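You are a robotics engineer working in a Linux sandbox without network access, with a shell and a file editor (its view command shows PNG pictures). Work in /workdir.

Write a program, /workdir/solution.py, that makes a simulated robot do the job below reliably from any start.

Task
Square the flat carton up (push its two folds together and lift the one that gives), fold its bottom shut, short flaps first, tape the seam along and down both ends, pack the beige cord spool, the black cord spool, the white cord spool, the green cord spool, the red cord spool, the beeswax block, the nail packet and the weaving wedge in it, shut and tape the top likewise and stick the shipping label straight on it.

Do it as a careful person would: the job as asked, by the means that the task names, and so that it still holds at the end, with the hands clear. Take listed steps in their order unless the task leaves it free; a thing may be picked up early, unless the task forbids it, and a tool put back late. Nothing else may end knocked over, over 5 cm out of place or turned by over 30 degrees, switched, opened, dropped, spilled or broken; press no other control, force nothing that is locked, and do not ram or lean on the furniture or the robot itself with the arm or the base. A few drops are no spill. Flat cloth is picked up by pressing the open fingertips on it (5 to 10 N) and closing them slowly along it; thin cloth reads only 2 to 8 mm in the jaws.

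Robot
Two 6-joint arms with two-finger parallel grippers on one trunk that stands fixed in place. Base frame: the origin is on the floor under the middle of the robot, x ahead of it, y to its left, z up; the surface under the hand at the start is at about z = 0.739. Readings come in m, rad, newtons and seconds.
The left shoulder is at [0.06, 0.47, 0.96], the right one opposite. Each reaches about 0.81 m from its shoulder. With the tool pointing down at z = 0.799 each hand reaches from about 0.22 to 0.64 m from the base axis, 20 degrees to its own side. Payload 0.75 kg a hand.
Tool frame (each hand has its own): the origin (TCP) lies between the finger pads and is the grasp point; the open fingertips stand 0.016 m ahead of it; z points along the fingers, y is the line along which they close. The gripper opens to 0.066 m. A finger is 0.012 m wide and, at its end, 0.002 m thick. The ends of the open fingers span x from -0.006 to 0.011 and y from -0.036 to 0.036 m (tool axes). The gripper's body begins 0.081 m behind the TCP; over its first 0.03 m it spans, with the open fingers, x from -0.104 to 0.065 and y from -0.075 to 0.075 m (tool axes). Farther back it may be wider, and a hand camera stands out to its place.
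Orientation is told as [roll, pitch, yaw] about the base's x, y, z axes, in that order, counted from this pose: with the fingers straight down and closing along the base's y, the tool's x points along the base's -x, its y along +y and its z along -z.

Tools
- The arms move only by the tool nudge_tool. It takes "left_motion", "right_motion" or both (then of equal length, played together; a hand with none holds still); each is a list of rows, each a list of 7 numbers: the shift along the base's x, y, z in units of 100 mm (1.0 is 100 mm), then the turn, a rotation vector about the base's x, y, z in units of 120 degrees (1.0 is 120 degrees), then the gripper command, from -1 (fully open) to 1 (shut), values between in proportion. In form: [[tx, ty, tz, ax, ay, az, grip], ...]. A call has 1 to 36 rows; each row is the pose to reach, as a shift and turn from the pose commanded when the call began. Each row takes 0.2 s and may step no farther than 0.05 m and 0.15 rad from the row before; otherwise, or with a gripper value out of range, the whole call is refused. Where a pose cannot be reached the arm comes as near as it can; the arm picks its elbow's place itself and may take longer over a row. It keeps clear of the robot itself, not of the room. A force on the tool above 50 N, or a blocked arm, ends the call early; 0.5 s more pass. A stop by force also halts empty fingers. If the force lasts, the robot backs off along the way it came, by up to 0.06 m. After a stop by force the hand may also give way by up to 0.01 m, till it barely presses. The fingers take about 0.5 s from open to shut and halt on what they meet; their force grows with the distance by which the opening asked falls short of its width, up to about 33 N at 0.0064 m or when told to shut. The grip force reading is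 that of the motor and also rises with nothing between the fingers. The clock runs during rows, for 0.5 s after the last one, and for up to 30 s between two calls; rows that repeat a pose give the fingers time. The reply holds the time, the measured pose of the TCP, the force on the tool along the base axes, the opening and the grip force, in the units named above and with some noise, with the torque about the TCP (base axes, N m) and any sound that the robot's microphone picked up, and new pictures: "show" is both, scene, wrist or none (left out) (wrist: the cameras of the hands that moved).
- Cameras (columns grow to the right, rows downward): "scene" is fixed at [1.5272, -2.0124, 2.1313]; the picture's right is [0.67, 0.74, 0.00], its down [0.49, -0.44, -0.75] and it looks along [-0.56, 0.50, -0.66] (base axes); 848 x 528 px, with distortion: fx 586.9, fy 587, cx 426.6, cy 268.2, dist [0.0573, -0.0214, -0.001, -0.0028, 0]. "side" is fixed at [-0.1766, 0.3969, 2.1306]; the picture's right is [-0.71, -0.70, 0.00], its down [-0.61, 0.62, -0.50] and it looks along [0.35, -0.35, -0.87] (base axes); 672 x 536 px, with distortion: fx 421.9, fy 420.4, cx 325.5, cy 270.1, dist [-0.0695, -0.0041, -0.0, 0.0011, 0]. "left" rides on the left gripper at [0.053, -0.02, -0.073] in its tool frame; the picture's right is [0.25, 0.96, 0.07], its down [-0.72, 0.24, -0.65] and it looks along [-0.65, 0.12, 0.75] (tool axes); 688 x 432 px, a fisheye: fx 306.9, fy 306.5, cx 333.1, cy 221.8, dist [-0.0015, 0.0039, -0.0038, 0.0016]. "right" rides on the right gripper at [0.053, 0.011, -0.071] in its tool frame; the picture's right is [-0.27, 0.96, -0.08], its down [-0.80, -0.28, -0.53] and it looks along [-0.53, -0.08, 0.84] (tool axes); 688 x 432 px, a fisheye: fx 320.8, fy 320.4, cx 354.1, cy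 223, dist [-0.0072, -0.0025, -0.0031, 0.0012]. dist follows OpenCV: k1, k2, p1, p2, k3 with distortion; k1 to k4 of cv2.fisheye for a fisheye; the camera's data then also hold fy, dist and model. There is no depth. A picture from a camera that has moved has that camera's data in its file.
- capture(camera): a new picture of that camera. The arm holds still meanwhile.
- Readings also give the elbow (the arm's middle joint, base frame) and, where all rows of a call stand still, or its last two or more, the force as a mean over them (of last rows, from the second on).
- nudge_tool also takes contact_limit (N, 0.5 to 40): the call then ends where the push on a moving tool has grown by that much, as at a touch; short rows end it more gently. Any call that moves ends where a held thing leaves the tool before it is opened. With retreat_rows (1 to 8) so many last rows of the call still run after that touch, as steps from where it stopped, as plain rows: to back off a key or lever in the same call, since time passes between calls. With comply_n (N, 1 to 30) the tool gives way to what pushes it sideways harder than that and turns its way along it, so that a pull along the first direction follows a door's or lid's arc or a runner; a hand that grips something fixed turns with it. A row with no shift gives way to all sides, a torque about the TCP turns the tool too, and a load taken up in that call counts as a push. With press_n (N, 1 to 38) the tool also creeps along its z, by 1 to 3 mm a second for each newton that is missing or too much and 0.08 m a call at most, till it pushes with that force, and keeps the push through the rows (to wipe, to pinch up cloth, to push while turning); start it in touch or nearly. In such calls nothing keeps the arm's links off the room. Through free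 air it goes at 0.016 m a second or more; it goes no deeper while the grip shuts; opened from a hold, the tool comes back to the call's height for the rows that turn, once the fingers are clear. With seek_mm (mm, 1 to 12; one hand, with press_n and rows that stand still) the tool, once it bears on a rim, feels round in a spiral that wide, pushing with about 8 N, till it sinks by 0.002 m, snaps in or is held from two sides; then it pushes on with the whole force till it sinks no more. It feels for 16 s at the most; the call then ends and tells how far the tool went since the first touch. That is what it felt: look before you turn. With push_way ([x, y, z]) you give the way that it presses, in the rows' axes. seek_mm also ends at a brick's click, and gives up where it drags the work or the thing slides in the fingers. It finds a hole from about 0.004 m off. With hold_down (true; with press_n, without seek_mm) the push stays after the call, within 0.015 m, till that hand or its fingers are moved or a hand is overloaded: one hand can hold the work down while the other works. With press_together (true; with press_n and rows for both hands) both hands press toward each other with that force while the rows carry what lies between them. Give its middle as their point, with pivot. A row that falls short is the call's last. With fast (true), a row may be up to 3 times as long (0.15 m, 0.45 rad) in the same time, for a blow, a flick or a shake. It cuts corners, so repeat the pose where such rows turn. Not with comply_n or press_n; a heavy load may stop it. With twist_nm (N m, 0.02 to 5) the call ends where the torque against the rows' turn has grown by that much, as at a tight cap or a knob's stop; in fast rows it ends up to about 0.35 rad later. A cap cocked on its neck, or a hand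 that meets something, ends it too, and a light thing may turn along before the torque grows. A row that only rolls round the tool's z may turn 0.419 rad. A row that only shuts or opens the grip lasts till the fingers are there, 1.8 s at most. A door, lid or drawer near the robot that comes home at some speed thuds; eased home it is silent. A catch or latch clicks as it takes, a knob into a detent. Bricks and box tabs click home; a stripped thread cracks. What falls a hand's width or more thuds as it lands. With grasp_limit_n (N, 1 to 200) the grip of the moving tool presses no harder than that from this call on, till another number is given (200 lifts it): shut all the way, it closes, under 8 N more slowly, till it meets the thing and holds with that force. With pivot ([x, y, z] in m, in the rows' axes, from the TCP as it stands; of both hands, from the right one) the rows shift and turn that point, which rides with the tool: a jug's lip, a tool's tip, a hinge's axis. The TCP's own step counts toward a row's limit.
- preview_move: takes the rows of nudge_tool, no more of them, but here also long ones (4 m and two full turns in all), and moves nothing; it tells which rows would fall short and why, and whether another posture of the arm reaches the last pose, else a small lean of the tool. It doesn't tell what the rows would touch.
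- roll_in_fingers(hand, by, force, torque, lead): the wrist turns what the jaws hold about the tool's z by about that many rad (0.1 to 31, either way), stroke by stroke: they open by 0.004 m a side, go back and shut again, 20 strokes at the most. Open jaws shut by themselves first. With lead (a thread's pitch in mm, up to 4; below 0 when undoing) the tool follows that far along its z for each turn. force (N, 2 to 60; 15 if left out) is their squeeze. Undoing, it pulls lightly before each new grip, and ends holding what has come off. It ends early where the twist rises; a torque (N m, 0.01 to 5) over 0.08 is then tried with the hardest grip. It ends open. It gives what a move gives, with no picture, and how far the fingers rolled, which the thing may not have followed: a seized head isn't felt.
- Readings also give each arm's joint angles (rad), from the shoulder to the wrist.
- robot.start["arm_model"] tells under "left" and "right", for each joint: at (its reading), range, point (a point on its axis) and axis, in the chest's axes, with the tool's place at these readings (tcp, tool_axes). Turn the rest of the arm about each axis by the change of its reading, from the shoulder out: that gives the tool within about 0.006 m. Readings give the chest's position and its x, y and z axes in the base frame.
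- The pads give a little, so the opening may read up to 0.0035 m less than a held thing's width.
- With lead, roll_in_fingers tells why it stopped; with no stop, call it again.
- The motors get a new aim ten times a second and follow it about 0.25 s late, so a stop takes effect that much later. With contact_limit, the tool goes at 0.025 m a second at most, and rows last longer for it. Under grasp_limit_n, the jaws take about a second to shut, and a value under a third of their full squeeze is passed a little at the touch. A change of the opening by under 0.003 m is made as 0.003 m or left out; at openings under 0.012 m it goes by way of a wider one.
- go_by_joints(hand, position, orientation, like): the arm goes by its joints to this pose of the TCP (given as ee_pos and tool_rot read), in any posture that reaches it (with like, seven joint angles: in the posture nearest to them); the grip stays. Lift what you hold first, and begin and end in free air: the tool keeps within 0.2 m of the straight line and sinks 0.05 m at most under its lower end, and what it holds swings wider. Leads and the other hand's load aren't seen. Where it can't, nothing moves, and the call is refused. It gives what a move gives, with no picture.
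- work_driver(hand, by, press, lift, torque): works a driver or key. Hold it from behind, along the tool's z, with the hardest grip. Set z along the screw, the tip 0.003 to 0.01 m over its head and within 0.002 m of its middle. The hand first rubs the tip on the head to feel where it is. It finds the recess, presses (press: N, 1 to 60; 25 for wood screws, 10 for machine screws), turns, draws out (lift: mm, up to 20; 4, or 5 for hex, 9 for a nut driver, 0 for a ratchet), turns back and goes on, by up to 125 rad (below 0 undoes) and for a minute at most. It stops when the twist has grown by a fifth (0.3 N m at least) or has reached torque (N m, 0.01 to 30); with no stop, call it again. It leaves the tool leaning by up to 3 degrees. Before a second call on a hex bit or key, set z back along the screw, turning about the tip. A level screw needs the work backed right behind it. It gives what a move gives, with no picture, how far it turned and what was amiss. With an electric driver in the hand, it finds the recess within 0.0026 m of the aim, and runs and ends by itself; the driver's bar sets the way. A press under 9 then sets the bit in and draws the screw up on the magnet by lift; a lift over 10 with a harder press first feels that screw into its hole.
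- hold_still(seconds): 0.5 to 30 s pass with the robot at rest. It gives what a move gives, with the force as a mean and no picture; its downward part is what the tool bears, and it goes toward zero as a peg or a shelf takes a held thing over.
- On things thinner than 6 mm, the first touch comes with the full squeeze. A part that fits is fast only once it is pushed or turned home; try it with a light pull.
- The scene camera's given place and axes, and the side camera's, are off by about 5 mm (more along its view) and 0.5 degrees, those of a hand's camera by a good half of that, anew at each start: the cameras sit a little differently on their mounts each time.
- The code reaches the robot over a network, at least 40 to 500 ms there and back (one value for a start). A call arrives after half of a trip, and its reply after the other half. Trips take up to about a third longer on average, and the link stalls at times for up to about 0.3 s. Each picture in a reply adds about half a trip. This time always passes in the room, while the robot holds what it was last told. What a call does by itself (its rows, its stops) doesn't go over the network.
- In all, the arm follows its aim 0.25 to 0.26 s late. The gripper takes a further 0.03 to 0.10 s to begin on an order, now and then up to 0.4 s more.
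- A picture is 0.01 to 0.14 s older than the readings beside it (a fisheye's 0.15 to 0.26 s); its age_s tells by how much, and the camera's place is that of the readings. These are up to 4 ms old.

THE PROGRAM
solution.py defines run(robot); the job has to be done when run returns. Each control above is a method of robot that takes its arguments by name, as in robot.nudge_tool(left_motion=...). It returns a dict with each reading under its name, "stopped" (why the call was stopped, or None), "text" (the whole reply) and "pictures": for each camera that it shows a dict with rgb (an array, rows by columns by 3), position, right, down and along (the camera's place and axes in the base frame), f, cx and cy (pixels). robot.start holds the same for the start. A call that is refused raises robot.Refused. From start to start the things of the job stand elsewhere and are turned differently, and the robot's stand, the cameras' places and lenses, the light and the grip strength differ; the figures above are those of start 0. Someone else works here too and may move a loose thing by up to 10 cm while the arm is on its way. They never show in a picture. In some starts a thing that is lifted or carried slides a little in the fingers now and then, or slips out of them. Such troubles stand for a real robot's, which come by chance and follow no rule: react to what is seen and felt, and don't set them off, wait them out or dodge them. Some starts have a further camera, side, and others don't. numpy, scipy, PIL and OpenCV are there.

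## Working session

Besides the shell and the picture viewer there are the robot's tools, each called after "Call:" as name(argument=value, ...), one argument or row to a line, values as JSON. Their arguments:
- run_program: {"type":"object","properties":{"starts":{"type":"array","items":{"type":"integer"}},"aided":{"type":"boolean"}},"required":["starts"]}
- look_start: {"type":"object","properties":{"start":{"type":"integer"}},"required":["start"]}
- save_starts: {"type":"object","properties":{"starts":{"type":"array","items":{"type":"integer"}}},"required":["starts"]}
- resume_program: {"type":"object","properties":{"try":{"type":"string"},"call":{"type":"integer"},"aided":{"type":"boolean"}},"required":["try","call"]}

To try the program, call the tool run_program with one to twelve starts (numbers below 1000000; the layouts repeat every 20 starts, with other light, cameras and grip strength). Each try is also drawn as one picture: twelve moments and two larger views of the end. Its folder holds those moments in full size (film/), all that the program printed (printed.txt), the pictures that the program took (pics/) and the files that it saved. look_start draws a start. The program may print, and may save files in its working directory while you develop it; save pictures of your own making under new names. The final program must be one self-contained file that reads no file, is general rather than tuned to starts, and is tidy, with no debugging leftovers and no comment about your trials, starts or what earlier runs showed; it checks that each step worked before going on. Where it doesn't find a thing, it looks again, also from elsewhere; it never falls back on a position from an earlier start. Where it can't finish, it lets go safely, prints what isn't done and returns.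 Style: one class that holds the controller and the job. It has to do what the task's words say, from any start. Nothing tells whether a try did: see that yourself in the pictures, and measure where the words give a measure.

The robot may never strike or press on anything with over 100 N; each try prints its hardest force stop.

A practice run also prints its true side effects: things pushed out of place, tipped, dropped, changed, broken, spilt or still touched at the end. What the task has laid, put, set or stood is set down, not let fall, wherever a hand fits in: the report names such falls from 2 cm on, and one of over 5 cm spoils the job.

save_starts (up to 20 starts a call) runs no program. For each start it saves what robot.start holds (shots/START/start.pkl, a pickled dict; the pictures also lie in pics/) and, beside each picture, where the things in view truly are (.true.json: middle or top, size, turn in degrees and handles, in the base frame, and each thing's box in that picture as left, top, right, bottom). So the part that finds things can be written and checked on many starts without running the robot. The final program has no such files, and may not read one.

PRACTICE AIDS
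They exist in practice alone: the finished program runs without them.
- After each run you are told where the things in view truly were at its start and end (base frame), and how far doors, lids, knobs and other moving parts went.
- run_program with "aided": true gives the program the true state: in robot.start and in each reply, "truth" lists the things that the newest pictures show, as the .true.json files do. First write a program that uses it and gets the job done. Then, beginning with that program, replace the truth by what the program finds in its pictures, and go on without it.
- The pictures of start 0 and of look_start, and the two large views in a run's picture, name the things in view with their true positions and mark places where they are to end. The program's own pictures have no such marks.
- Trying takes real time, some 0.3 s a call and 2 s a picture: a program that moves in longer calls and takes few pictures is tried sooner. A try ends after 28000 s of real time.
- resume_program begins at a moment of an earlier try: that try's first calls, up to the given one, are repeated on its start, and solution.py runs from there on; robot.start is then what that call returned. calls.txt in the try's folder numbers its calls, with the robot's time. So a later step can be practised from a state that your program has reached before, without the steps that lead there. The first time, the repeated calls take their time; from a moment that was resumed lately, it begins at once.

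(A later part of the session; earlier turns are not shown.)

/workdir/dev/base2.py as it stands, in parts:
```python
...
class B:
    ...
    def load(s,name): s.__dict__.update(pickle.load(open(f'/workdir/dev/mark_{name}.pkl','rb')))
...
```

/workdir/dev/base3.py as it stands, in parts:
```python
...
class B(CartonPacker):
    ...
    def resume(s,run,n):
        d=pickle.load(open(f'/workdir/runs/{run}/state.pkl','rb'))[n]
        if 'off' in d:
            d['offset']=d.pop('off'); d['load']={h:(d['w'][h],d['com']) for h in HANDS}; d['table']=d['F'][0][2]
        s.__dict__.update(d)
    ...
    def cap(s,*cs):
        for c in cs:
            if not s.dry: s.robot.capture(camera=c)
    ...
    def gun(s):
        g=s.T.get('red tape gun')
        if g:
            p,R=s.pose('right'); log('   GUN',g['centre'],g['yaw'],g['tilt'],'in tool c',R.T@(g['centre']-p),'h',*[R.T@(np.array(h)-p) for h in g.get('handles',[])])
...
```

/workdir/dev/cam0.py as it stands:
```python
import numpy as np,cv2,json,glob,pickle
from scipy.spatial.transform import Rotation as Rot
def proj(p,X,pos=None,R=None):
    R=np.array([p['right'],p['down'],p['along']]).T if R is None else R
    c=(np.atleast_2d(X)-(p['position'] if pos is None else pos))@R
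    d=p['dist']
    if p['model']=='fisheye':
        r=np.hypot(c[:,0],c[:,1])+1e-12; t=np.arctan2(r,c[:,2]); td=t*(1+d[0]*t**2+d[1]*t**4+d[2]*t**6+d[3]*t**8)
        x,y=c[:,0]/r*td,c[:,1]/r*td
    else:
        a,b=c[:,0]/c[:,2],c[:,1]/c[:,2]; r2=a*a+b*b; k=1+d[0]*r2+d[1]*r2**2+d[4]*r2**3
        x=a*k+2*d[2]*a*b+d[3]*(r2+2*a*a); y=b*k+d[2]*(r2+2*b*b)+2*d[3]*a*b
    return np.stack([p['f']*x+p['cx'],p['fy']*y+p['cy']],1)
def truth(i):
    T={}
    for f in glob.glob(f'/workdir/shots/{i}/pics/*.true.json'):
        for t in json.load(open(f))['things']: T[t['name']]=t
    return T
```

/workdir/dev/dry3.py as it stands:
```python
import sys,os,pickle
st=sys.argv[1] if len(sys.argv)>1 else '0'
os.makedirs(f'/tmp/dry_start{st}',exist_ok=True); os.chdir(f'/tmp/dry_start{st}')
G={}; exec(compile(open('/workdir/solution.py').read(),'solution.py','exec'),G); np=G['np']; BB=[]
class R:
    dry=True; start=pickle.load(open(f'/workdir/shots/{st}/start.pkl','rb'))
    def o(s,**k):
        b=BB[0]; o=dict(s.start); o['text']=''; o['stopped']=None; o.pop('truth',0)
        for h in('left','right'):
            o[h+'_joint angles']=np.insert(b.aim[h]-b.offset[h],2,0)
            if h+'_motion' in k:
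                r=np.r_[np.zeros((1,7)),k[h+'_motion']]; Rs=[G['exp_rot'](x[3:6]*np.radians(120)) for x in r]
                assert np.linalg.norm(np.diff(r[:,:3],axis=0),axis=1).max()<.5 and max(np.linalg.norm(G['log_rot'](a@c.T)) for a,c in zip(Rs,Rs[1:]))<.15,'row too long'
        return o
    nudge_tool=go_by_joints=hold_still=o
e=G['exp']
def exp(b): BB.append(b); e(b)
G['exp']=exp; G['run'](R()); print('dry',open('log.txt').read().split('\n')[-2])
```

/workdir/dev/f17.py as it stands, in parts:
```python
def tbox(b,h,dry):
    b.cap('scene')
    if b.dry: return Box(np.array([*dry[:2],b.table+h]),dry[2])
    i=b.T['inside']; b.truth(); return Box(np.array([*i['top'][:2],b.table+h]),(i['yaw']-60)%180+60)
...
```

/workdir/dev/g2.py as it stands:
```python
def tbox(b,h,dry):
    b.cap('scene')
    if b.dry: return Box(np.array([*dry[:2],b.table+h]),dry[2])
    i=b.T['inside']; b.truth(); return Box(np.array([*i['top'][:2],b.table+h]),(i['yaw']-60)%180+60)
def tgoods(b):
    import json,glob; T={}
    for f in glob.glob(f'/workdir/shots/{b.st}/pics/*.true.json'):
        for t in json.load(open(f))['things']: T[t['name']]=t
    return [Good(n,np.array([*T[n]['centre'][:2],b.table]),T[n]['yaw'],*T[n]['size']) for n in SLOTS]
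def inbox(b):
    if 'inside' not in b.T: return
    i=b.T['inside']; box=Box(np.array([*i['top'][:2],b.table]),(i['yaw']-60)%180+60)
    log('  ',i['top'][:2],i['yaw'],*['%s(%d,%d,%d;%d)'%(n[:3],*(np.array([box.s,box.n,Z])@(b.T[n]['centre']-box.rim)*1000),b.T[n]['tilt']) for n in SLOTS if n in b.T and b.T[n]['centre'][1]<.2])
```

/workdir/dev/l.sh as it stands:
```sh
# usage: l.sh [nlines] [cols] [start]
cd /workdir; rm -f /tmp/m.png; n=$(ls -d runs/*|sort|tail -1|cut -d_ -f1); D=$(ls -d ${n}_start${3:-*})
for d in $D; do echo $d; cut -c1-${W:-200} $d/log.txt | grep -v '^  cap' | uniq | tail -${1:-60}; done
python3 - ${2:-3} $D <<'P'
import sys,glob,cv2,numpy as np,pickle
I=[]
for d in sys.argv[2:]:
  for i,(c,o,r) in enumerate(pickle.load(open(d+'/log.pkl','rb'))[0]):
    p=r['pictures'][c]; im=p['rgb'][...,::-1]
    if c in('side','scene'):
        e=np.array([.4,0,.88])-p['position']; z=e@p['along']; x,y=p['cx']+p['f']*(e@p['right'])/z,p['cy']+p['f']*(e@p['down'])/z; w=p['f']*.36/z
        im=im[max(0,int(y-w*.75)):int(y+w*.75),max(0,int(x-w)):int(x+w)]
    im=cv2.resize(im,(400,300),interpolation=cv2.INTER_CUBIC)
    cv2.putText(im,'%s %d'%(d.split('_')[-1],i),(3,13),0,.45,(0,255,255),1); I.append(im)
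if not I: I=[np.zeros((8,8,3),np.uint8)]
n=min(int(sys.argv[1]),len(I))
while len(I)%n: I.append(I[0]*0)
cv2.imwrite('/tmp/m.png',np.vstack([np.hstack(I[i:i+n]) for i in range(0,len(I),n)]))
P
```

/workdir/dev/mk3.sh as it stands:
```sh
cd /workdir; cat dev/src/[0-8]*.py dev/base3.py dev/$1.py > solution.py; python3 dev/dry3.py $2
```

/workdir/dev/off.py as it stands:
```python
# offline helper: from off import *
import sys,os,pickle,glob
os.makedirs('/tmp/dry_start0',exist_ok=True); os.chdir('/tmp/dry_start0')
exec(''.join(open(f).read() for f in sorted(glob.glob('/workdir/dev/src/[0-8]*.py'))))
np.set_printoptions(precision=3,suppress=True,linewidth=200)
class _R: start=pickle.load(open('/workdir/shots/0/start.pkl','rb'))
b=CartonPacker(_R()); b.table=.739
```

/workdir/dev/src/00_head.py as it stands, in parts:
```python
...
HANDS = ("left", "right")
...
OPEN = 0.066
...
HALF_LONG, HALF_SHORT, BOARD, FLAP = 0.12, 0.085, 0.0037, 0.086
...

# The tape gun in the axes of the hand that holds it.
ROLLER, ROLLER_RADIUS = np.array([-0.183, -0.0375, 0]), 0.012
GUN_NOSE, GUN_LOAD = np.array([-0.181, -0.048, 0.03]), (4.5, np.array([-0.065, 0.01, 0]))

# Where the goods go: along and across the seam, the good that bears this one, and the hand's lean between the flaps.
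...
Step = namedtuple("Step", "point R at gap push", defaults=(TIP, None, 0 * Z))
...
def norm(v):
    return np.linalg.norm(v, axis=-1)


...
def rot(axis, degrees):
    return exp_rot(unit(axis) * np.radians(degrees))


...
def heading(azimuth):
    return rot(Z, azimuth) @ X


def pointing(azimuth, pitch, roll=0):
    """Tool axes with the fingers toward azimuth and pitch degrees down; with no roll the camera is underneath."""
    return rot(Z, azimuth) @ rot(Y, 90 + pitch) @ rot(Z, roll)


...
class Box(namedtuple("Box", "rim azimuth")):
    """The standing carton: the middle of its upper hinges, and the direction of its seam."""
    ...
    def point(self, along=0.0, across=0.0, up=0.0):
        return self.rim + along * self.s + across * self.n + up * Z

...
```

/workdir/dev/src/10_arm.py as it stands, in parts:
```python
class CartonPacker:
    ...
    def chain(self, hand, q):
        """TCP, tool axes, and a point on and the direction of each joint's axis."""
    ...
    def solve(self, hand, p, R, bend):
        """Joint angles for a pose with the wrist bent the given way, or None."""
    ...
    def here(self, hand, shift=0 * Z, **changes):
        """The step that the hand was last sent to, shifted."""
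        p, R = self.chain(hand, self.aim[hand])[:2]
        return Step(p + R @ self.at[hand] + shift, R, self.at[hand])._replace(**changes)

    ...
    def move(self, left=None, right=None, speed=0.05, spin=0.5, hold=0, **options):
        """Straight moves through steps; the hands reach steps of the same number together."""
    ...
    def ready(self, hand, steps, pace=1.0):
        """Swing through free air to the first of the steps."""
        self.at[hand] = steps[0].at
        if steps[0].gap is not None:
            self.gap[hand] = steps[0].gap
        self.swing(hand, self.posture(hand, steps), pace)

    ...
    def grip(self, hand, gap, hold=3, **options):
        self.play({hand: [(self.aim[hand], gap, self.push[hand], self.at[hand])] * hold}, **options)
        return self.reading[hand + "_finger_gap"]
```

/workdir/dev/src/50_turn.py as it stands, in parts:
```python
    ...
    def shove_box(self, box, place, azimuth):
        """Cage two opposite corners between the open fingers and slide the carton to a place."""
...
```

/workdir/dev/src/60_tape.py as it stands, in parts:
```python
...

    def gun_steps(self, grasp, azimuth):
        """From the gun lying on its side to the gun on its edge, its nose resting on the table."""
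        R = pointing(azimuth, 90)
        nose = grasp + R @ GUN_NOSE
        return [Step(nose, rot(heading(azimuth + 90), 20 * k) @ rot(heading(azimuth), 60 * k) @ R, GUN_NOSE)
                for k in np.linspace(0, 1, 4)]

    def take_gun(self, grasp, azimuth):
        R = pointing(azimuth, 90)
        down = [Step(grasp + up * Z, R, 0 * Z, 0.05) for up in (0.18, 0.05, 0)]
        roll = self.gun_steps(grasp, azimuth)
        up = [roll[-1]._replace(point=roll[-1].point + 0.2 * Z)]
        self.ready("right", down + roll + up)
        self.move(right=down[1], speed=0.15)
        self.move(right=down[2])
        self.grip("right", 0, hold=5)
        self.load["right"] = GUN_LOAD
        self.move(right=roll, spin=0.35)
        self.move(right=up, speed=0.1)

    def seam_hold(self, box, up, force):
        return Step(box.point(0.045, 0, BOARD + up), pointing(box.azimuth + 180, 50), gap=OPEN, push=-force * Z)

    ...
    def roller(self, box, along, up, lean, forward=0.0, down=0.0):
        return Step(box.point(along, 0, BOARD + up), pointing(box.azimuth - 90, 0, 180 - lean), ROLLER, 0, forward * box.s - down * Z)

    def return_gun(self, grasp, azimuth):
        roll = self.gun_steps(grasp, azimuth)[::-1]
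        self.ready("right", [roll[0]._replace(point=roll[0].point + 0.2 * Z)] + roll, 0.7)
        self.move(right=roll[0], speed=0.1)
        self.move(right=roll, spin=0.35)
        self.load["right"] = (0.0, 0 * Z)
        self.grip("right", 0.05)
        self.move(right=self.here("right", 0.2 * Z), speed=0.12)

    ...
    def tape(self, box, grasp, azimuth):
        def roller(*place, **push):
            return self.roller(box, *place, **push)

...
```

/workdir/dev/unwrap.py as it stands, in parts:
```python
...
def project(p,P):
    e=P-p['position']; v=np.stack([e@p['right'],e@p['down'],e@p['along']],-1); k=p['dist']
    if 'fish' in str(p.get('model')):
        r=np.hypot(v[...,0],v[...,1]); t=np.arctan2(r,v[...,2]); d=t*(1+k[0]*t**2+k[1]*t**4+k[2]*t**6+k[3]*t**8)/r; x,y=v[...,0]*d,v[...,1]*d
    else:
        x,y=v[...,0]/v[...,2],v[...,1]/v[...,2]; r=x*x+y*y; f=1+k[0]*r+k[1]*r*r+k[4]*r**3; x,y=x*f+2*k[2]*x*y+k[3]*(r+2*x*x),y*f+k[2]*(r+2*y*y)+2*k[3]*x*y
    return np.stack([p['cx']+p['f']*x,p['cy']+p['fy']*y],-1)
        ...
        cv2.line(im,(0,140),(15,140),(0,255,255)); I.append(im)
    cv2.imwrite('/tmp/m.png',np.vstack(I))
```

```bash
cd /workdir; cat dev/layouts.py; python3 dev/layouts.py | cut -c1-220; python3 - <<'P'
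import json
for t in json.load(open('/workdir/shots/0/pics/000_side.true.json'))['things']:
    if 'gun' in t['name'] or 'label' in t['name']: print(t)
P
```

```text
import sys; sys.path.insert(0,'/workdir/dev')
from cam0 import *
I=[]
for i in range(20):
    S=pickle.load(open(f'/workdir/shots/{i}/start.pkl','rb')); T=truth(i)
    L=T.get('shipping label',{}); G=[t for n,t in T.items() if any(k in n for k in('spool','wax','nail','wedge'))]
    m=min(G,key=lambda t:t['centre'][1]) if G else None
    print(i,L.get('centre'),L.get('yaw'),len(G),m and m['centre'][:2],np.round([min(t['centre'][0] for t in G),max(t['centre'][0] for t in G),max(t['centre'][1] for t in G),max(np.hypot(t['centre'][0]-.06,t['centre'][1]-.47) for t in G)],2),'side' in S['pictures'])
print([ (n,t.get('size')) for n,t in truth(0).items() if 'carton' not in n or 'inside' in n]); print(truth(0)['flat carton inside'])
0 [0.565, -0.292, 0.814] -93.0 8 [0.501, 0.32] [0.32 0.62 0.43 0.58] True
1 [0.706, -0.262, 0.813] -66.0 8 [0.477, 0.328] [0.3  0.67 0.55 0.61] True
2 [0.616, -0.234, 0.813] -85.0 8 [0.412, 0.342] [0.27 0.57 0.5  0.52] True
3 [0.635, -0.277, 0.818] -101.0 8 [0.421, 0.277] [0.33 0.62 0.51 0.58] True
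4 [0.68, -0.277, 0.806] -112.0 8 [0.647, 0.248] [0.36 0.7  0.48 0.64] True
5 [0.576, -0.293, 0.811] -93.0 8 [0.604, 0.311] [0.32 0.64 0.44 0.58] True
6 [0.483, -0.301, 0.818] -101.0 8 [0.615, 0.241] [0.33 0.63 0.48 0.6 ] True
7 [0.557, -0.332, 0.818] -96.0 8 [0.636, 0.19] [0.33 0.67 0.37 0.64] True
8 [0.583, -0.324, 0.819] -94.0 8 [0.638, 0.232] [0.35 0.67 0.38 0.63] True
9 [0.602, -0.235, 0.813] -85.0 8 [0.544, 0.328] [0.26 0.58 0.48 0.52] True
10 [0.576, -0.256, 0.814] -89.0 8 [0.57, 0.318] [0.28 0.59 0.47 0.53] True
11 [0.603, -0.284, 0.812] -89.0 8 [0.604, 0.262] [0.32 0.63 0.42 0.58] True
12 [0.566, -0.302, 0.805] -91.0 8 [0.605, 0.233] [0.31 0.62 0.42 0.59] True
13 [0.578, -0.324, 0.813] -95.0 8 [0.647, 0.247] [0.36 0.65 0.41 0.63] True
14 [0.575, -0.318, 0.819] -94.0 8 [0.609, 0.286] [0.35 0.62 0.42 0.58] True
15 [0.601, -0.235, 0.812] -86.0 8 [0.309, 0.355] [0.27 0.58 0.47 0.53] True
16 [0.583, -0.253, 0.816] -89.0 8 [0.6, 0.286] [0.3  0.6  0.45 0.57] True
17 [0.61, -0.278, 0.805] -88.0 8 [0.61, 0.283] [0.34 0.62 0.41 0.58] True
18 [0.567, -0.31, 0.806] -92.0 8 [0.571, 0.282] [0.33 0.59 0.45 0.54] True
19 [0.56, -0.292, 0.817] -92.0 8 [0.624, 0.248] [0.32 0.62 0.42 0.61] True
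[('beige cord spool', [0.054, 0.054, 0.045]), ('flat carton inside', [0.228, 0.158]), ('black cord spool', [0.054, 0.054, 0.045]), ('white cord spool', [0.054, 0.054, 0.045]), ('green cord spool', [0.054, 0.054, 0.045]),
{'name': 'flat carton inside', 'top': [0.39, 0.102, 0.828], 'size': [0.228, 0.158], 'yaw': -93.0}
{'name': 'shipping label', 'centre': [0.565, -0.292, 0.814], 'size': [0.076, 0.114, 0.0], 'yaw': -93.0, 'tilt': 0, 'foot_top_z': [0.814, 0.815], 'box': [297, 199, 330, 227]}
```

```bash
cd /workdir && cat dev/unwrap.py dev/cam0.py; cat > dev/tops.py <<'P'
import pickle,cv2,numpy as np,sys
def project(c,P):
    e=(P-np.array(c['position']))@np.array([c['right'],c['down'],c['along']]).T
    K=np.array([[c['f'],0,c['cx']],[0,c['fy'],c['cy']],[0,0,1.]])
    return cv2.projectPoints(e.reshape(-1,3),np.zeros(3),np.zeros(3),K,np.array(c['dist'],float))[0].reshape(*P.shape[:-1],2)
I=[]
for i in range(20):
    c=pickle.load(open(f'/workdir/shots/{i}/start.pkl','rb'))['pictures'][sys.argv[1]]
    y,x=np.meshgrid(np.arange(.7,-.8,-.004),np.arange(.95,.1,-.004)); m=project(c,np.stack([x,y,x*0+.76],-1)).astype(np.float32)
    im=cv2.remap(c['rgb'][...,::-1],m[...,0],m[...,1],cv2.INTER_CUBIC); cv2.putText(im,str(i),(3,13),0,.45,(0,255,255),1); I.append(im)
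cv2.imwrite('/tmp/m.png',np.vstack([np.hstack(I[i:i+4]) for i in range(0,20,4)]))
P
python3 dev/tops.py side
```

```text
# unwrap.py run idx cx cy az rimz : rectified views of the top and the end walls
import sys,pickle,cv2,numpy as np
sys.path.insert(0,'/workdir/dev')
def project(p,P):
    e=P-p['position']; v=np.stack([e@p['right'],e@p['down'],e@p['along']],-1); k=p['dist']
    if 'fish' in str(p.get('model')):
        r=np.hypot(v[...,0],v[...,1]); t=np.arctan2(r,v[...,2]); d=t*(1+k[0]*t**2+k[1]*t**4+k[2]*t**6+k[3]*t**8)/r; x,y=v[...,0]*d,v[...,1]*d
    else:
        x,y=v[...,0]/v[...,2],v[...,1]/v[...,2]; r=x*x+y*y; f=1+k[0]*r+k[1]*r*r+k[4]*r**3; x,y=x*f+2*k[2]*x*y+k[3]*(r+2*x*x),y*f+k[2]*(r+2*y*y)+2*k[3]*x*y
    return np.stack([p['cx']+p['f']*x,p['cy']+p['fy']*y],-1)
if __name__=='__main__':
    run=sys.argv[1]; cx,cy,az,z=map(float,sys.argv[3:7]); s=np.array([np.cos(np.radians(az)),np.sin(np.radians(az)),0]); n=np.cross(s,[0,0,1]); I=[]
    for i in map(int,sys.argv[2].split(',')):
        c,o,r=pickle.load(open(f'/workdir/runs/{run}/log.pkl','rb'))[0][i]; p=r['pictures'][c]
        u,w=np.meshgrid(np.arange(-.23,.23,.0005),np.arange(-.07,.07,.0005)); a=np.clip(u,-.1237,.1237); d=np.abs(u-a)
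        P=np.array([cx,cy,z])+a[...,None]*s+w[...,None]*n-d[...,None]*[0,0,1]
        im=cv2.remap(p['rgb'][...,::-1],project(p,P).astype('f4'),None,cv2.INTER_CUBIC)
        for k in np.arange(0,.101,.02):
            for sg in(1,-1): x=int((.23+sg*(.1237+k))/.0005); cv2.line(im,(x,0),(x,15),(0,255,255))
        cv2.line(im,(0,140),(15,140),(0,255,255)); I.append(im)
    cv2.imwrite('/tmp/m.png',np.vstack(I))
import numpy as np,cv2,json,glob,pickle
from scipy.spatial.transform import Rotation as Rot
def proj(p,X,pos=None,R=None):
    R=np.array([p['right'],p['down'],p['along']]).T if R is None else R
    c=(np.atleast_2d(X)-(p['position'] if pos is None else pos))@R
    d=p['dist']
    if p['model']=='fisheye':
        r=np.hypot(c[:,0],c[:,1])+1e-12; t=np.arctan2(r,c[:,2]); td=t*(1+d[0]*t**2+d[1]*t**4+d[2]*t**6+d[3]*t**8)
        x,y=c[:,0]/r*td,c[:,1]/r*td
    else:
        a,b=c[:,0]/c[:,2],c[:,1]/c[:,2]; r2=a*a+b*b; k=1+d[0]*r2+d[1]*r2**2+d[4]*r2**3
        x=a*k+2*d[2]*a*b+d[3]*(r2+2*a*a); y=b*k+d[2]*(r2+2*b*b)+2*d[3]*a*b
    return np.stack([p['f']*x+p['cx'],p['fy']*y+p['cy']],1)
def truth(i):
    T={}
    for f in glob.glob(f'/workdir/shots/{i}/pics/*.true.json'):
        for t in json.load(open(f))['things']: T[t['name']]=t
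    return T
```

View /tmp/m.png

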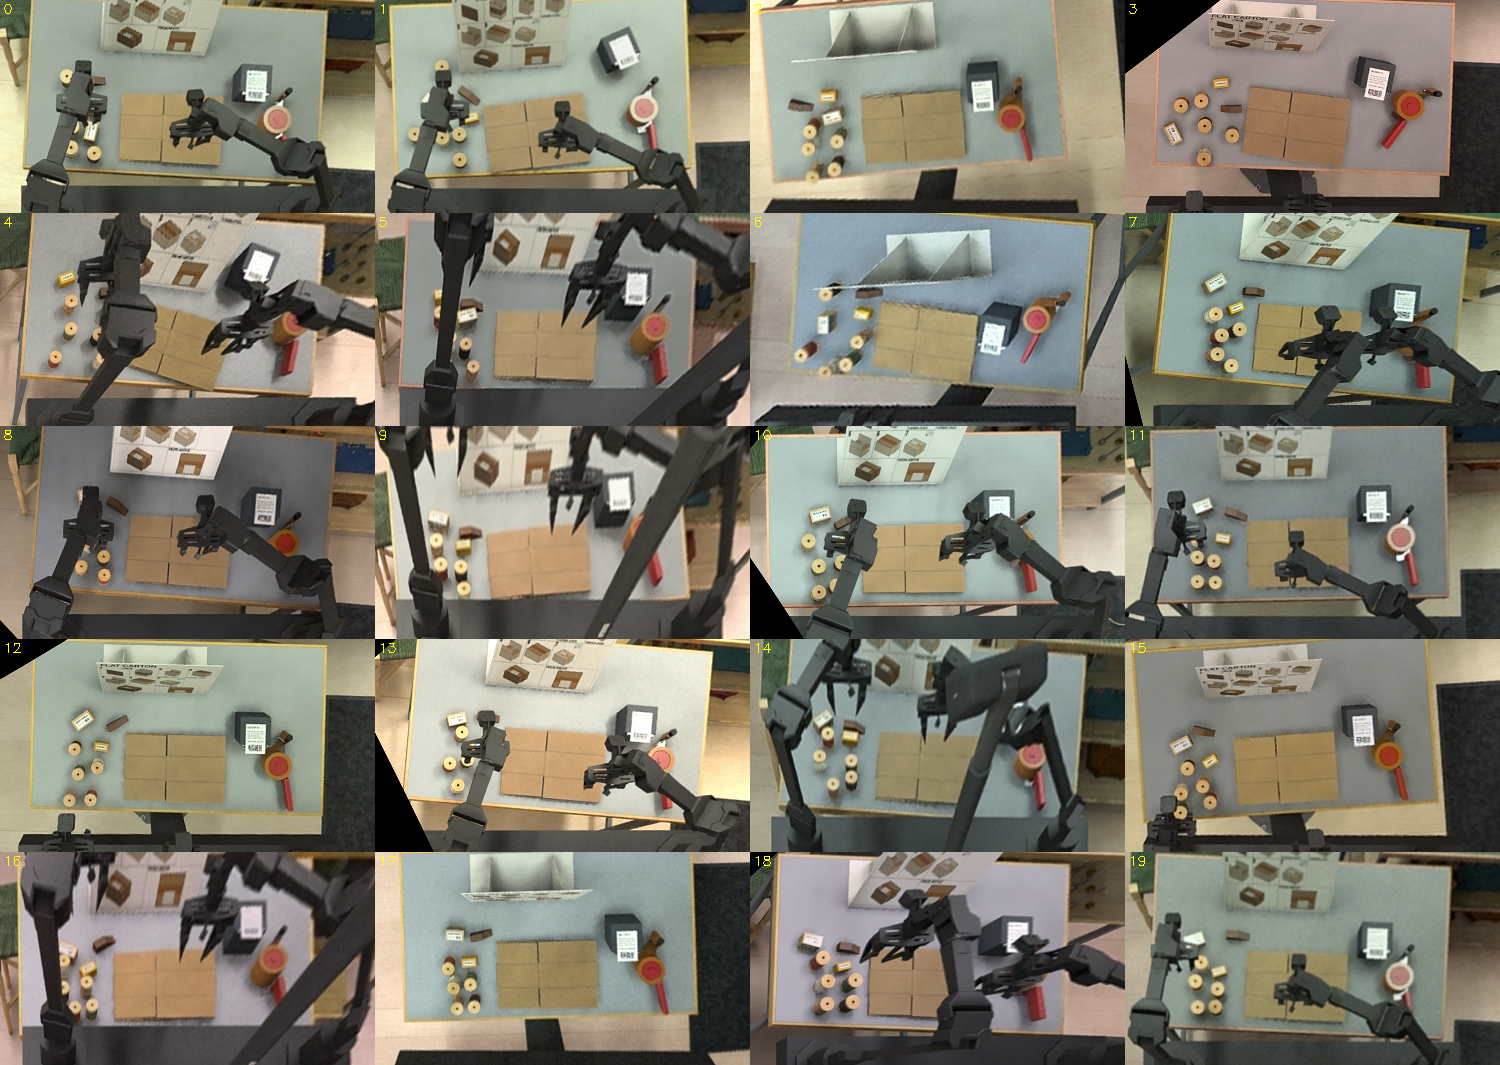

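```bash
cd /workdir && python3 - <<'P'
f='dev/src/00_head.py'; s=open(f).read()
s=s.replace("""# The tape gun in the axes of the hand that holds it.
ROLLER, ROLLER_RADIUS = np.array([-0.183, -0.0375, 0]), 0.012
GUN_NOSE, GUN_LOAD = np.array([-0.181, -0.048, 0.03]), (4.5, np.array([-0.065, 0.01, 0]))
""","""# The tape gun, from the point where it is held: x toward the roller, y the way it is drawn, z along the roller.
ROLLER, ROLLER_RADIUS = np.array([0.183, 0.0375, 0]), 0.012
GUN_NOSE, GUN_LOAD = np.array([0.181, 0.048, 0.03]), (4.5, np.array([0.065, -0.01, 0]))
""")
open(f,'w').write(s)
f='dev/src/60_tape.py'; s=open(f).read()
a=s.index('    def gun_steps'); e=s.index('    def seam_hold')
s=s[:a]+'''    def gun_steps(self, grasp, azimuth):
        """From the gun lying on its side to the gun on its edge, its nose resting on the table."""
        R = pointing(azimuth, 90, 180)
        return [Step(grasp + R @ GUN_NOSE, rot(heading(azimuth + 90), pitch) @ rot(heading(azimuth), roll) @ R, GUN_NOSE)
                for pitch, roll in ((0, 6), (6, 25), (15, 50), (25, 80))]

    def take_gun(self, grasp, azimuth):
        down = [Step(grasp + up * Z, rot(heading(azimuth), 6 + 30 * up) @ pointing(azimuth, 90, 180), 0 * Z, 0.05) for up in (0.18, 0.05, 0)]
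        roll = self.gun_steps(grasp, azimuth)
        up = [roll[-1]._replace(point=roll[-1].point + 0.16 * Z)]
        self.ready("right", down + roll + up)
        self.move(right=down[1], speed=0.15)
        self.move(right=down[2])
        self.grip("right", 0, hold=5)
        self.load["right"] = GUN_LOAD
        self.move(right=roll, spin=0.35)
        self.move(right=up, speed=0.1)

'''+s[e:]
s=s.replace("0, 180 - lean)","0, -lean)").replace("roll[0].point + 0.2 * Z","roll[0].point + 0.16 * Z")
s=s.replace('''self.move(right=self.here("right", 0.2 * Z), speed=0.12)''','''self.move(right=Step(grasp + 0.2 * Z, rot(heading(azimuth), 12) @ pointing(azimuth, 90, 180), 0 * Z), speed=0.12)''')
open(f,'w').write(s)
P
cat > /tmp/t.py <<'P'
import sys; sys.path.insert(0,'/workdir/dev')
from off import *
print(np.degrees(b.range['right']).T)
class Rb:
    def nudge_tool(s,**k):
        o=dict(b.reading); o['text']=''; o['stopped']=None
        for h in HANDS: o[h+'_joint angles']=np.insert(b.aim[h],2,0)
        if V and 'right_motion' in k: q=b.aim['right']; print(len(k['right_motion']),q.round(2),norm((b.chain('right',q)[2][3]-b.shoulder['right'])[:2]).round(3))
        return o
b.robot=Rb(); b.dbg=b.gun=b.cap=lambda *a:0; q0=dict(b.aim)
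for V,g in ((1,(.374,-.423,6.5)),(0,(.37,-.41,-37)),(0,(.35,-.39,18)),(0,(.45,-.45,-25)),(0,(.33,-.48,0))):
    b.aim=dict(q0)
    try: b.tape(Box(np.array([.39,-.02,.844]),145),np.array([*g[:2],.769]),g[2]); print('ok')
    except Trouble as e: print(g,e)
P
python3 /tmp/t.py
```

```text
[[-175. -104.    2. -175. -105. -175.]
 [ 175.   70.  178.  175.  126.  175.]]
29 [ 0.02 -0.06  2.03  0.21  1.19  2.97] 0.319
5 [0.07 0.2  2.21 0.19 0.74 2.95] 0.318
6 [0.08 0.35 2.23 0.19 0.57 2.95] 0.318
5 [0.08 0.35 2.23 0.19 0.57 2.95] 0.318
21 [-0.49  0.81  1.64  0.93  1.85  2.56] 0.45
9 [-0.49  0.47  1.61  1.05  2.05  2.89] 0.45
36 [-0.01  0.38  1.7   0.15  0.72  1.73] 0.428
36 [ 0.46  0.29  1.8  -0.76 -0.61  0.57] 0.403
2 [ 0.49  0.28  1.8  -0.81 -0.68  0.51] 0.402
10 [ 0.44  0.5   1.84 -0.69 -0.9   0.48] 0.413
36 [ 0.75  0.25  2.   -0.33 -0.71  0.08] 0.366
2 [ 0.77  0.25  2.01 -0.29 -0.71  0.05] 0.364
33 [ 1.59  0.61  1.7   0.82 -0.93 -1.55] 0.442
14 [ 1.58  0.67  1.72  0.77 -0.98 -1.48] 0.439
5 [ 1.53  0.59  1.78  0.73 -0.95 -1.28] 0.425
3 [ 1.5   0.55  1.82  0.7  -0.93 -1.18] 0.418
3 [ 1.47  0.52  1.85  0.66 -0.92 -1.07] 0.41
3 [ 1.44  0.49  1.88  0.63 -0.9  -0.96] 0.403
3 [ 1.4   0.46  1.91  0.58 -0.89 -0.85] 0.396
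3 [ 1.37  0.44  1.94  0.54 -0.88 -0.73] 0.39
13 [ 1.46  0.29  1.77  0.86 -0.69 -1.17] 0.408
14 [ 0.91  0.08  1.9  -0.12 -0.41 -0.06] 0.358
36 [0.22 0.27 1.76 0.46 0.8  1.39] 0.407
36 [-0.47  0.46  1.62  1.04  2.02  2.85] 0.449
1 [-0.49  0.47  1.61  1.05  2.05  2.89] 0.45
8 [-0.49  0.81  1.64  0.93  1.85  2.56] 0.45
21 [0.07 0.33 2.23 0.19 0.59 2.94] 0.318
3 [0.07 0.33 2.23 0.19 0.59 2.94] 0.318
9 [ 0.02 -0.08  1.99  0.22  1.26  2.98] 0.319
ok
ok
ok
ok
ok
```

```bash
cd /workdir && cat > dev/src/60_tape.py <<'P'
    # ------------------------------------------------------------------ taping

    def gun_steps(self, grasp, azimuth):
        """The hand's way down to the lying gun, and the gun's way over its nose onto its edge and upright into the air."""
        def turned(yaw, pitch, roll):
            return rot(Z, yaw) @ rot(Y, pitch) @ rot(X, roll) @ pointing(0, 90, 180)

        nose = grasp + turned(azimuth, 0, 0) @ GUN_NOSE
        down = [Step(grasp + up * Z, turned(azimuth, 0, 6 + 30 * up), 0 * Z, 0.05) for up in (0.18, 0.05, 0)]
        rise = [Step(nose, turned(azimuth, pitch, roll), GUN_NOSE) for pitch, roll in ((0, 6), (6, 25), (20, 55))]
        rise.append(Step(nose + 0.05 * Z, turned(min(azimuth, -5), 45, 68), GUN_NOSE))
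        return down, rise + [Step(np.array([0.5, -0.38, self.table + 0.15]), turned(-35, 90, 90), GUN_NOSE)]

    def take_gun(self, grasp, azimuth, then):
        down, rise = self.gun_steps(grasp, azimuth)
        self.ready("right", down + rise + then)
        self.move(right=down[1], speed=0.15)
        self.move(right=down[2])
        self.grip("right", 0, hold=5); self.cap('right')
        self.load["right"] = GUN_LOAD
        self.move(right=rise, speed=0.08, spin=0.35)

    def return_gun(self, grasp, azimuth):
        down, rise = self.gun_steps(grasp, azimuth)
        self.move(right=rise[::-1], speed=0.08, spin=0.35)
        self.load["right"] = (0.0, 0 * Z)
        self.grip("right", 0.05)
        self.move(right=down[::-1], speed=0.12)

    def seam_hold(self, box, up, force):
        return Step(box.point(0.045, 0, BOARD + up), pointing(box.azimuth + 180, 50), gap=OPEN, push=-force * Z)

    def roller(self, box, along, up, lean, forward=0.0, down=0.0):
        return Step(box.point(along, 0, BOARD + up), pointing(box.azimuth - 90, 0, -lean), ROLLER, 0, forward * box.s - down * Z)

    def heard(self, sound):
        return self.reading["text"].partition("heard:")[2].partition("\n")[0].count(sound)

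    def tape(self, box, grasp, azimuth):
        def roller(*place, **push):
            return self.roller(box, *place, **push)

        def side(up, force=0.0, forward=0.0, across=0.06):
            return Step(box.point(0.03, across, BOARD + up), pointing(box.azimuth + 90, 45), gap=OPEN, push=forward * box.s - force * Z)

        wall, top = HALF_LONG + BOARD + ROLLER_RADIUS, ROLLER_RADIUS
        hold = [self.seam_hold(box, up, force) for up, force in ((0.1, 0), (0.04, 2), (0, 14))]
        change = [self.seam_hold(box, 0.03, 0), side(0.03), side(0, 16)]
        approach = [roller(-wall - 0.03, 0.05, 10), roller(-wall - 0.02, -0.045, 0)]
        first_wall = [roller(-wall, -0.045, 0, 8), roller(-wall, -0.004, 3, 8, -2), roller(-wall, top, 8, 2.5, -1)]
        first_part = [roller(-0.124, top + 0.002, 10), roller(-0.124, top, 10, 0, 7), roller(-0.05, top, 10, 1, 7)]
        second_part = [roller(0.04, top, 20, 1, 7), roller(0.12, top, 50, 1, 7)]
        corner = [roller(wall + 0.006, top, 56), roller(wall + 0.006, -0.012, 56)]
        last_wall = [roller(wall, -0.012, 56, -11), roller(wall, -0.042, 56, -11, 1)]
        self.ready("left", hold + change)
        self.move(left=hold[1:]); self.dbg()
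        self.take_gun(grasp, azimuth, approach + first_wall + first_part + second_part + corner + last_wall); self.cap('right'); self.gun()
        self.move(right=approach[0], speed=0.1); self.cap('left')
        self.move(right=approach[1]); self.gun()
        self.move(right=first_wall + first_part, speed=0.025); self.dbg()
        self.move(left=change, speed=0.08)
        self.move(right=second_part + corner, speed=0.035); self.dbg()
        self.move(right=last_wall, left=side(0, 16, 5), speed=0.02, hold=2); self.dbg()
        for lean in range(46, 20, -5):
            self.move(right=roller(wall, -0.042, lean, -10), spin=0.2)
            if self.heard("snap"):
                break
        self.move(right=[roller(wall + 0.004, -0.042, 45), roller(wall + 0.03, -0.03, 45), roller(wall + 0.03, 0.06, 25)],
                  left=side(0, 8), speed=0.08); self.dbg()
        self.move(right=roller(0, 0.1, 10), left=[side(0.02), side(0.1, across=0.15)], speed=0.12); self.gun()
        self.move(right=approach[0], speed=0.12)
        self.return_gun(grasp, azimuth)

P
python3 /tmp/t.py; cat dev/g2.py - > dev/f17.py <<'P'
def exp(b):
    b.resume('060_start0',134); box=Box(np.array([.349,.047,b.table+.1047]),115)
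    b.shove_box(box,(.39,.0),145); box=tbox(b,.1047,(.39,0,145))
    b.tape(box,np.array([.324,-.429,b.table+.03])+.05*heading(6.5),6.5); b.cap('scene','side')
P
sh dev/mk3.sh f17
```

```text
[[-175. -104.    2. -175. -105. -175.]
 [ 175.   70.  178.  175.  126.  175.]]
(0.374, -0.423, 6.5) the right arm has no posture for the way from [ 0.374 -0.423  0.949]
ok
ok
ok
(0.33, -0.48, 0) the right arm has no posture for the way from [ 0.33  -0.48   0.949]
dry FAIL #141 [('exp', 17), ('exp', 614), ('tape', 458), ('take_gun', 417), ('ready', 286), ('posture', 215)] Trouble('the right arm has no posture for the way from [ 0.374 -0.423  0.949]')
```

```bash
cd /workdir && cat > /tmp/t2.py <<'P'
import sys; sys.path.insert(0,'/workdir/dev')
from off import *
b.range['right']=b.range['right']*0+[-4,4]
for g in ((.374,-.423,6.5),(.37,-.41,-37),(.35,-.39,18),(.33,-.48,0),(.45,-.45,-25)):
    d,r=b.gun_steps(np.array([*g[:2],.769]),g[2]); print(g)
    print(np.array([b.solve('right',s.point-s.R@s.at,s.R,-1)[3:] for s in d+r]).T.round(2))
P
python3 /tmp/t2.py
```

```text
(0.374, -0.423, 6.5)
[[-2.93 -2.95 -2.95 -2.95 -2.65 -2.45 -2.11 -1.42]
 [-1.19 -0.74 -0.57 -0.59 -0.96 -1.58 -1.87 -1.36]
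 [-0.17 -0.19 -0.19 -0.2  -0.57 -0.58  0.1   0.95]]
(0.37, -0.41, -37)
[[-2.97 -2.98 -2.97 -2.98 -2.28 -1.97 -1.97 -1.42]
 [-1.03 -0.61 -0.46 -0.47 -0.58 -1.13 -1.58 -1.36]
 [ 0.67  0.65  0.64  0.64 -0.21 -0.63 -0.03  0.95]]
(0.35, -0.39, 18)
[[-2.93 -2.95 -2.94 -2.95 -2.68 -2.5  -2.05 -1.42]
 [-1.2  -0.73 -0.55 -0.57 -0.97 -1.61 -1.72 -1.36]
 [-0.25 -0.28 -0.29 -0.29 -0.64 -0.62  0.07  0.95]]
(0.33, -0.48, 0)
[[-2.93 -2.94 -2.92 -2.93 -2.67 -2.52 -2.26 -1.42]
 [-1.2  -0.69 -0.5  -0.52 -0.93 -1.57 -1.99 -1.36]
 [-0.26 -0.29 -0.31 -0.31 -0.68 -0.68 -0.01  0.95]]
(0.45, -0.45, -25)
[[-2.94 -2.97 -2.98 -2.99 -2.52 -2.17 -2.01 -1.42]
 [-1.14 -0.78 -0.65 -0.66 -0.84 -1.34 -1.77 -1.36]
 [ 0.32  0.31  0.32  0.31 -0.21 -0.42  0.21  0.95]]
```

```bash
cd /workdir && sed -i 's/turned(min(azimuth, -5), 45, 68)/turned(-28, 45, 64)/' dev/src/60_tape.py; python3 /tmp/t.py | tail -32; sh dev/mk3.sh f17
```

```text
 [ 175.   70.  178.  175.  126.  175.]]
36 [ 0.16  0.05  1.87 -2.57 -0.84 -0.01] 0.356
5 [ 0.02 -0.06  2.03 -2.93 -1.19 -0.17] 0.319
5 [ 0.07  0.2   2.21 -2.95 -0.74 -0.19] 0.318
6 [ 0.08  0.35  2.23 -2.95 -0.57 -0.19] 0.318
5 [ 0.08  0.35  2.23 -2.95 -0.57 -0.19] 0.318
36 [-0.34  0.3   1.88 -1.58 -1.46  0.69] 0.392
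5 [-0.35  0.22  1.96 -1.42 -1.36  0.95] 0.37
15 [ 0.49  0.28  1.8  -0.81 -0.68  0.51] 0.402
10 [ 0.44  0.5   1.84 -0.69 -0.9   0.48] 0.413
36 [ 0.75  0.25  2.   -0.33 -0.71  0.08] 0.366
2 [ 0.77  0.25  2.01 -0.29 -0.71  0.05] 0.364
33 [ 1.59  0.61  1.7   0.82 -0.93 -1.55] 0.442
14 [ 1.58  0.67  1.72  0.77 -0.98 -1.48] 0.439
5 [ 1.53  0.59  1.78  0.73 -0.95 -1.28] 0.425
3 [ 1.5   0.55  1.82  0.7  -0.93 -1.18] 0.418
3 [ 1.47  0.52  1.85  0.66 -0.92 -1.07] 0.41
3 [ 1.44  0.49  1.88  0.63 -0.9  -0.96] 0.403
3 [ 1.4   0.46  1.91  0.58 -0.89 -0.85] 0.396
3 [ 1.37  0.44  1.94  0.54 -0.88 -0.73] 0.39
13 [ 1.46  0.29  1.77  0.86 -0.69 -1.17] 0.408
14 [ 0.91  0.08  1.9  -0.12 -0.41 -0.06] 0.358
8 [ 0.49  0.28  1.8  -0.81 -0.68  0.51] 0.402
36 [-0.34  0.47  1.82 -2.04 -1.56 -0.05] 0.415
23 [ 0.07  0.33  2.23 -2.95 -0.59 -0.2 ] 0.318
3 [ 0.07  0.33  2.23 -2.95 -0.59 -0.2 ] 0.318
10 [ 0.02 -0.06  2.03 -2.93 -1.19 -0.17] 0.319
ok
ok
ok
ok
ok
dry END 167
```

Call:
resume_program(
  try="060_start0",
  call=134,
  aided=true,
)

```text
start 0: the program ran to its end; ended at 566 s after 39 calls; force stops 0; side effects: none; picture: runs/062_start0/film.png
truly, at the start (base frame, m): flat carton middle [0.435, 0.1, 0.741], turned -93.0 degrees; beige cord spool middle [0.423, 0.411, 0.761], turned -72.0 degrees; flat carton inside top [0.39, 0.102, 0.828], turned -93.0 degrees; black cord spool middle [0.318, 0.325, 0.761], turned -52.0 degrees; white cord spool middle [0.34, 0.416, 0.761], turned 34.0 degrees; green cord spool middle [0.618, 0.433, 0.761], turned 58.0 degrees; red cord spool middle [0.554, 0.403, 0.761], turned 98.0 degrees; beeswax block middle [0.501, 0.32, 0.751], turned -81.0 degrees; nail packet middle [0.411, 0.338, 0.755], turned -13.0 degrees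; weaving wedge middle [0.619, 0.325, 0.749], turned -83.0 degrees; shipping label middle [0.565, -0.292, 0.814], turned -93.0 degrees; flat carton back bottom flap middle [0.332, -0.065, 0.751], turned to 0.0 degrees (shut 90.0, open 0.0); flat carton front bottom flap middle [0.341, 0.105, 0.741], turned to 0.0 degrees (shut 90.0, open 0.0); flat carton left bottom flap middle [0.347, 0.14, 0.748], turned to 0.0 degrees (shut 90.0, open 0.0); flat carton back wall middle [0.426, -0.07, 0.751], turned to 178.0 degrees (shut 90.0, open 0.0); flat carton left wall middle [0.436, 0.135, 0.748], turned to 2.0 degrees (shut 90.0, open 0.0)
truly, at the end (base frame, m): flat carton middle [0.475, 0.14, 0.791], turned -80.0 degrees; beige cord spool middle [0.423, 0.411, 0.761], turned -72.0 degrees; flat carton inside top [0.39, 0.125, 0.747], turned -80.0 degrees; black cord spool middle [0.318, 0.325, 0.761], turned -52.0 degrees; white cord spool middle [0.34, 0.416, 0.761], turned 34.0 degrees; green cord spool middle [0.618, 0.433, 0.761], turned 58.0 degrees; red cord spool middle [0.554, 0.403, 0.761], turned 98.0 degrees; beeswax block middle [0.501, 0.32, 0.751], turned -81.0 degrees; nail packet middle [0.411, 0.338, 0.755], turned -13.0 degrees; weaving wedge middle [0.619, 0.325, 0.749], turned -83.0 degrees; shipping label middle [0.565, -0.293, 0.814], turned -93.0 degrees; flat carton front top flap middle [0.442, 0.134, 0.869], turned to 51.8 degrees (shut 90.0, open 0.0); flat carton left top flap middle [0.377, 0.202, 0.84], turned to 87.6 degrees (shut 90.0, open 0.0); flat carton right top flap middle [0.403, 0.047, 0.84], turned to 87.2 degrees (shut 90.0, open 0.0); flat carton back top flap middle [0.3, 0.109, 0.885], turned to -6.1 degrees (shut 90.0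, open 0.0); red tape gun middle [0.44, -0.396, 0.768], turned 8.0 degrees
truly, parts that move: flat carton back bottom flap turns from 90 (shut) to 0 (open) degrees: 0 at the start, 0 to 0 on the way, 0 at the end; flat carton front bottom flap turns from 90 (shut) to 0 (open) degrees: 0 at the start, 0 to 90.1 on the way, 90 at the end; flat carton left bottom flap turns from 90 (shut) to 0 (open) degrees: 0 at the start, 0 to 89.7 on the way, 89.7 at the end; flat carton back wall turns from 90 (shut) to 0 (open) degrees: 178 at the start, 90.4 to 178 on the way, 90.4 at the end; flat carton left wall turns from 90 (shut) to 0 (open) degrees: 2 at the start, 2 to 89.7 on the way, 89.7 at the end; flat carton left top flap turns from 90 (shut) to 0 (open) degrees: 1.1 at the start, 1.1 to 93 on the way, 87.6 at the end; flat carton right top flap turns from 90 (shut) to 0 (open) degrees: 0 at the start, 0 to 131.9 on the way, 87.2 at the end; flat carton back top flap turns from 90 (shut) to 0 (open) degrees: 0.4 at the start, -41 to 90.3 on the way, -6.1 at the end
```

```bash
cd /workdir && sh dev/l.sh
```

```text
runs/062_start0
   TRUTH 90 [0.389, 0.002, 0.747] -35.0 fT=47 bT=49 rT=88 lT=87 rW=90
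#142 L457 l [-1  0  1] r [0 0 0] 90 [0.389, 0.001, 0.747] -35.0 
   GUN [0.548, -0.422, 1.015] -164.0 87 in tool c [ 0.053 -0.016  0.023] h [-0.041 -0.001  0.027]
   GUN [0.569, -0.102, 0.934] -166.0 87 in tool c [ 0.051 -0.014  0.018] h [-0.042  0.001  0.022]
   TEXT #154: heard: rip, snap, rip, rip
#155 L461 l [-1 -1  1] r [ 26 -35 -22] 90 [0.389, 0.001, 0.747] -35.0 
   TEXT #157: heard: snap
#157 L463 l [-1  0  0] r [12  2 30] 90 [0.392, 0.114, 0.747] -82.0 bT=-21
#158 L464 l [-2  0 -1] r [ 62 -30  19] 90 [0.392, 0.114, 0.747] -82.0 bT=-41 rT=120
#165 L470 l [-2 -2  0] r [ 4 -2 -5] 90 [0.39, 0.112, 0.747] -81.0 bT=-19
   GUN [0.43, 0.007, 1.077] 22.0 101 in tool c [ 0.058 -0.017  0.028] h [-0.034 -0.003  0.009]
END 173
```

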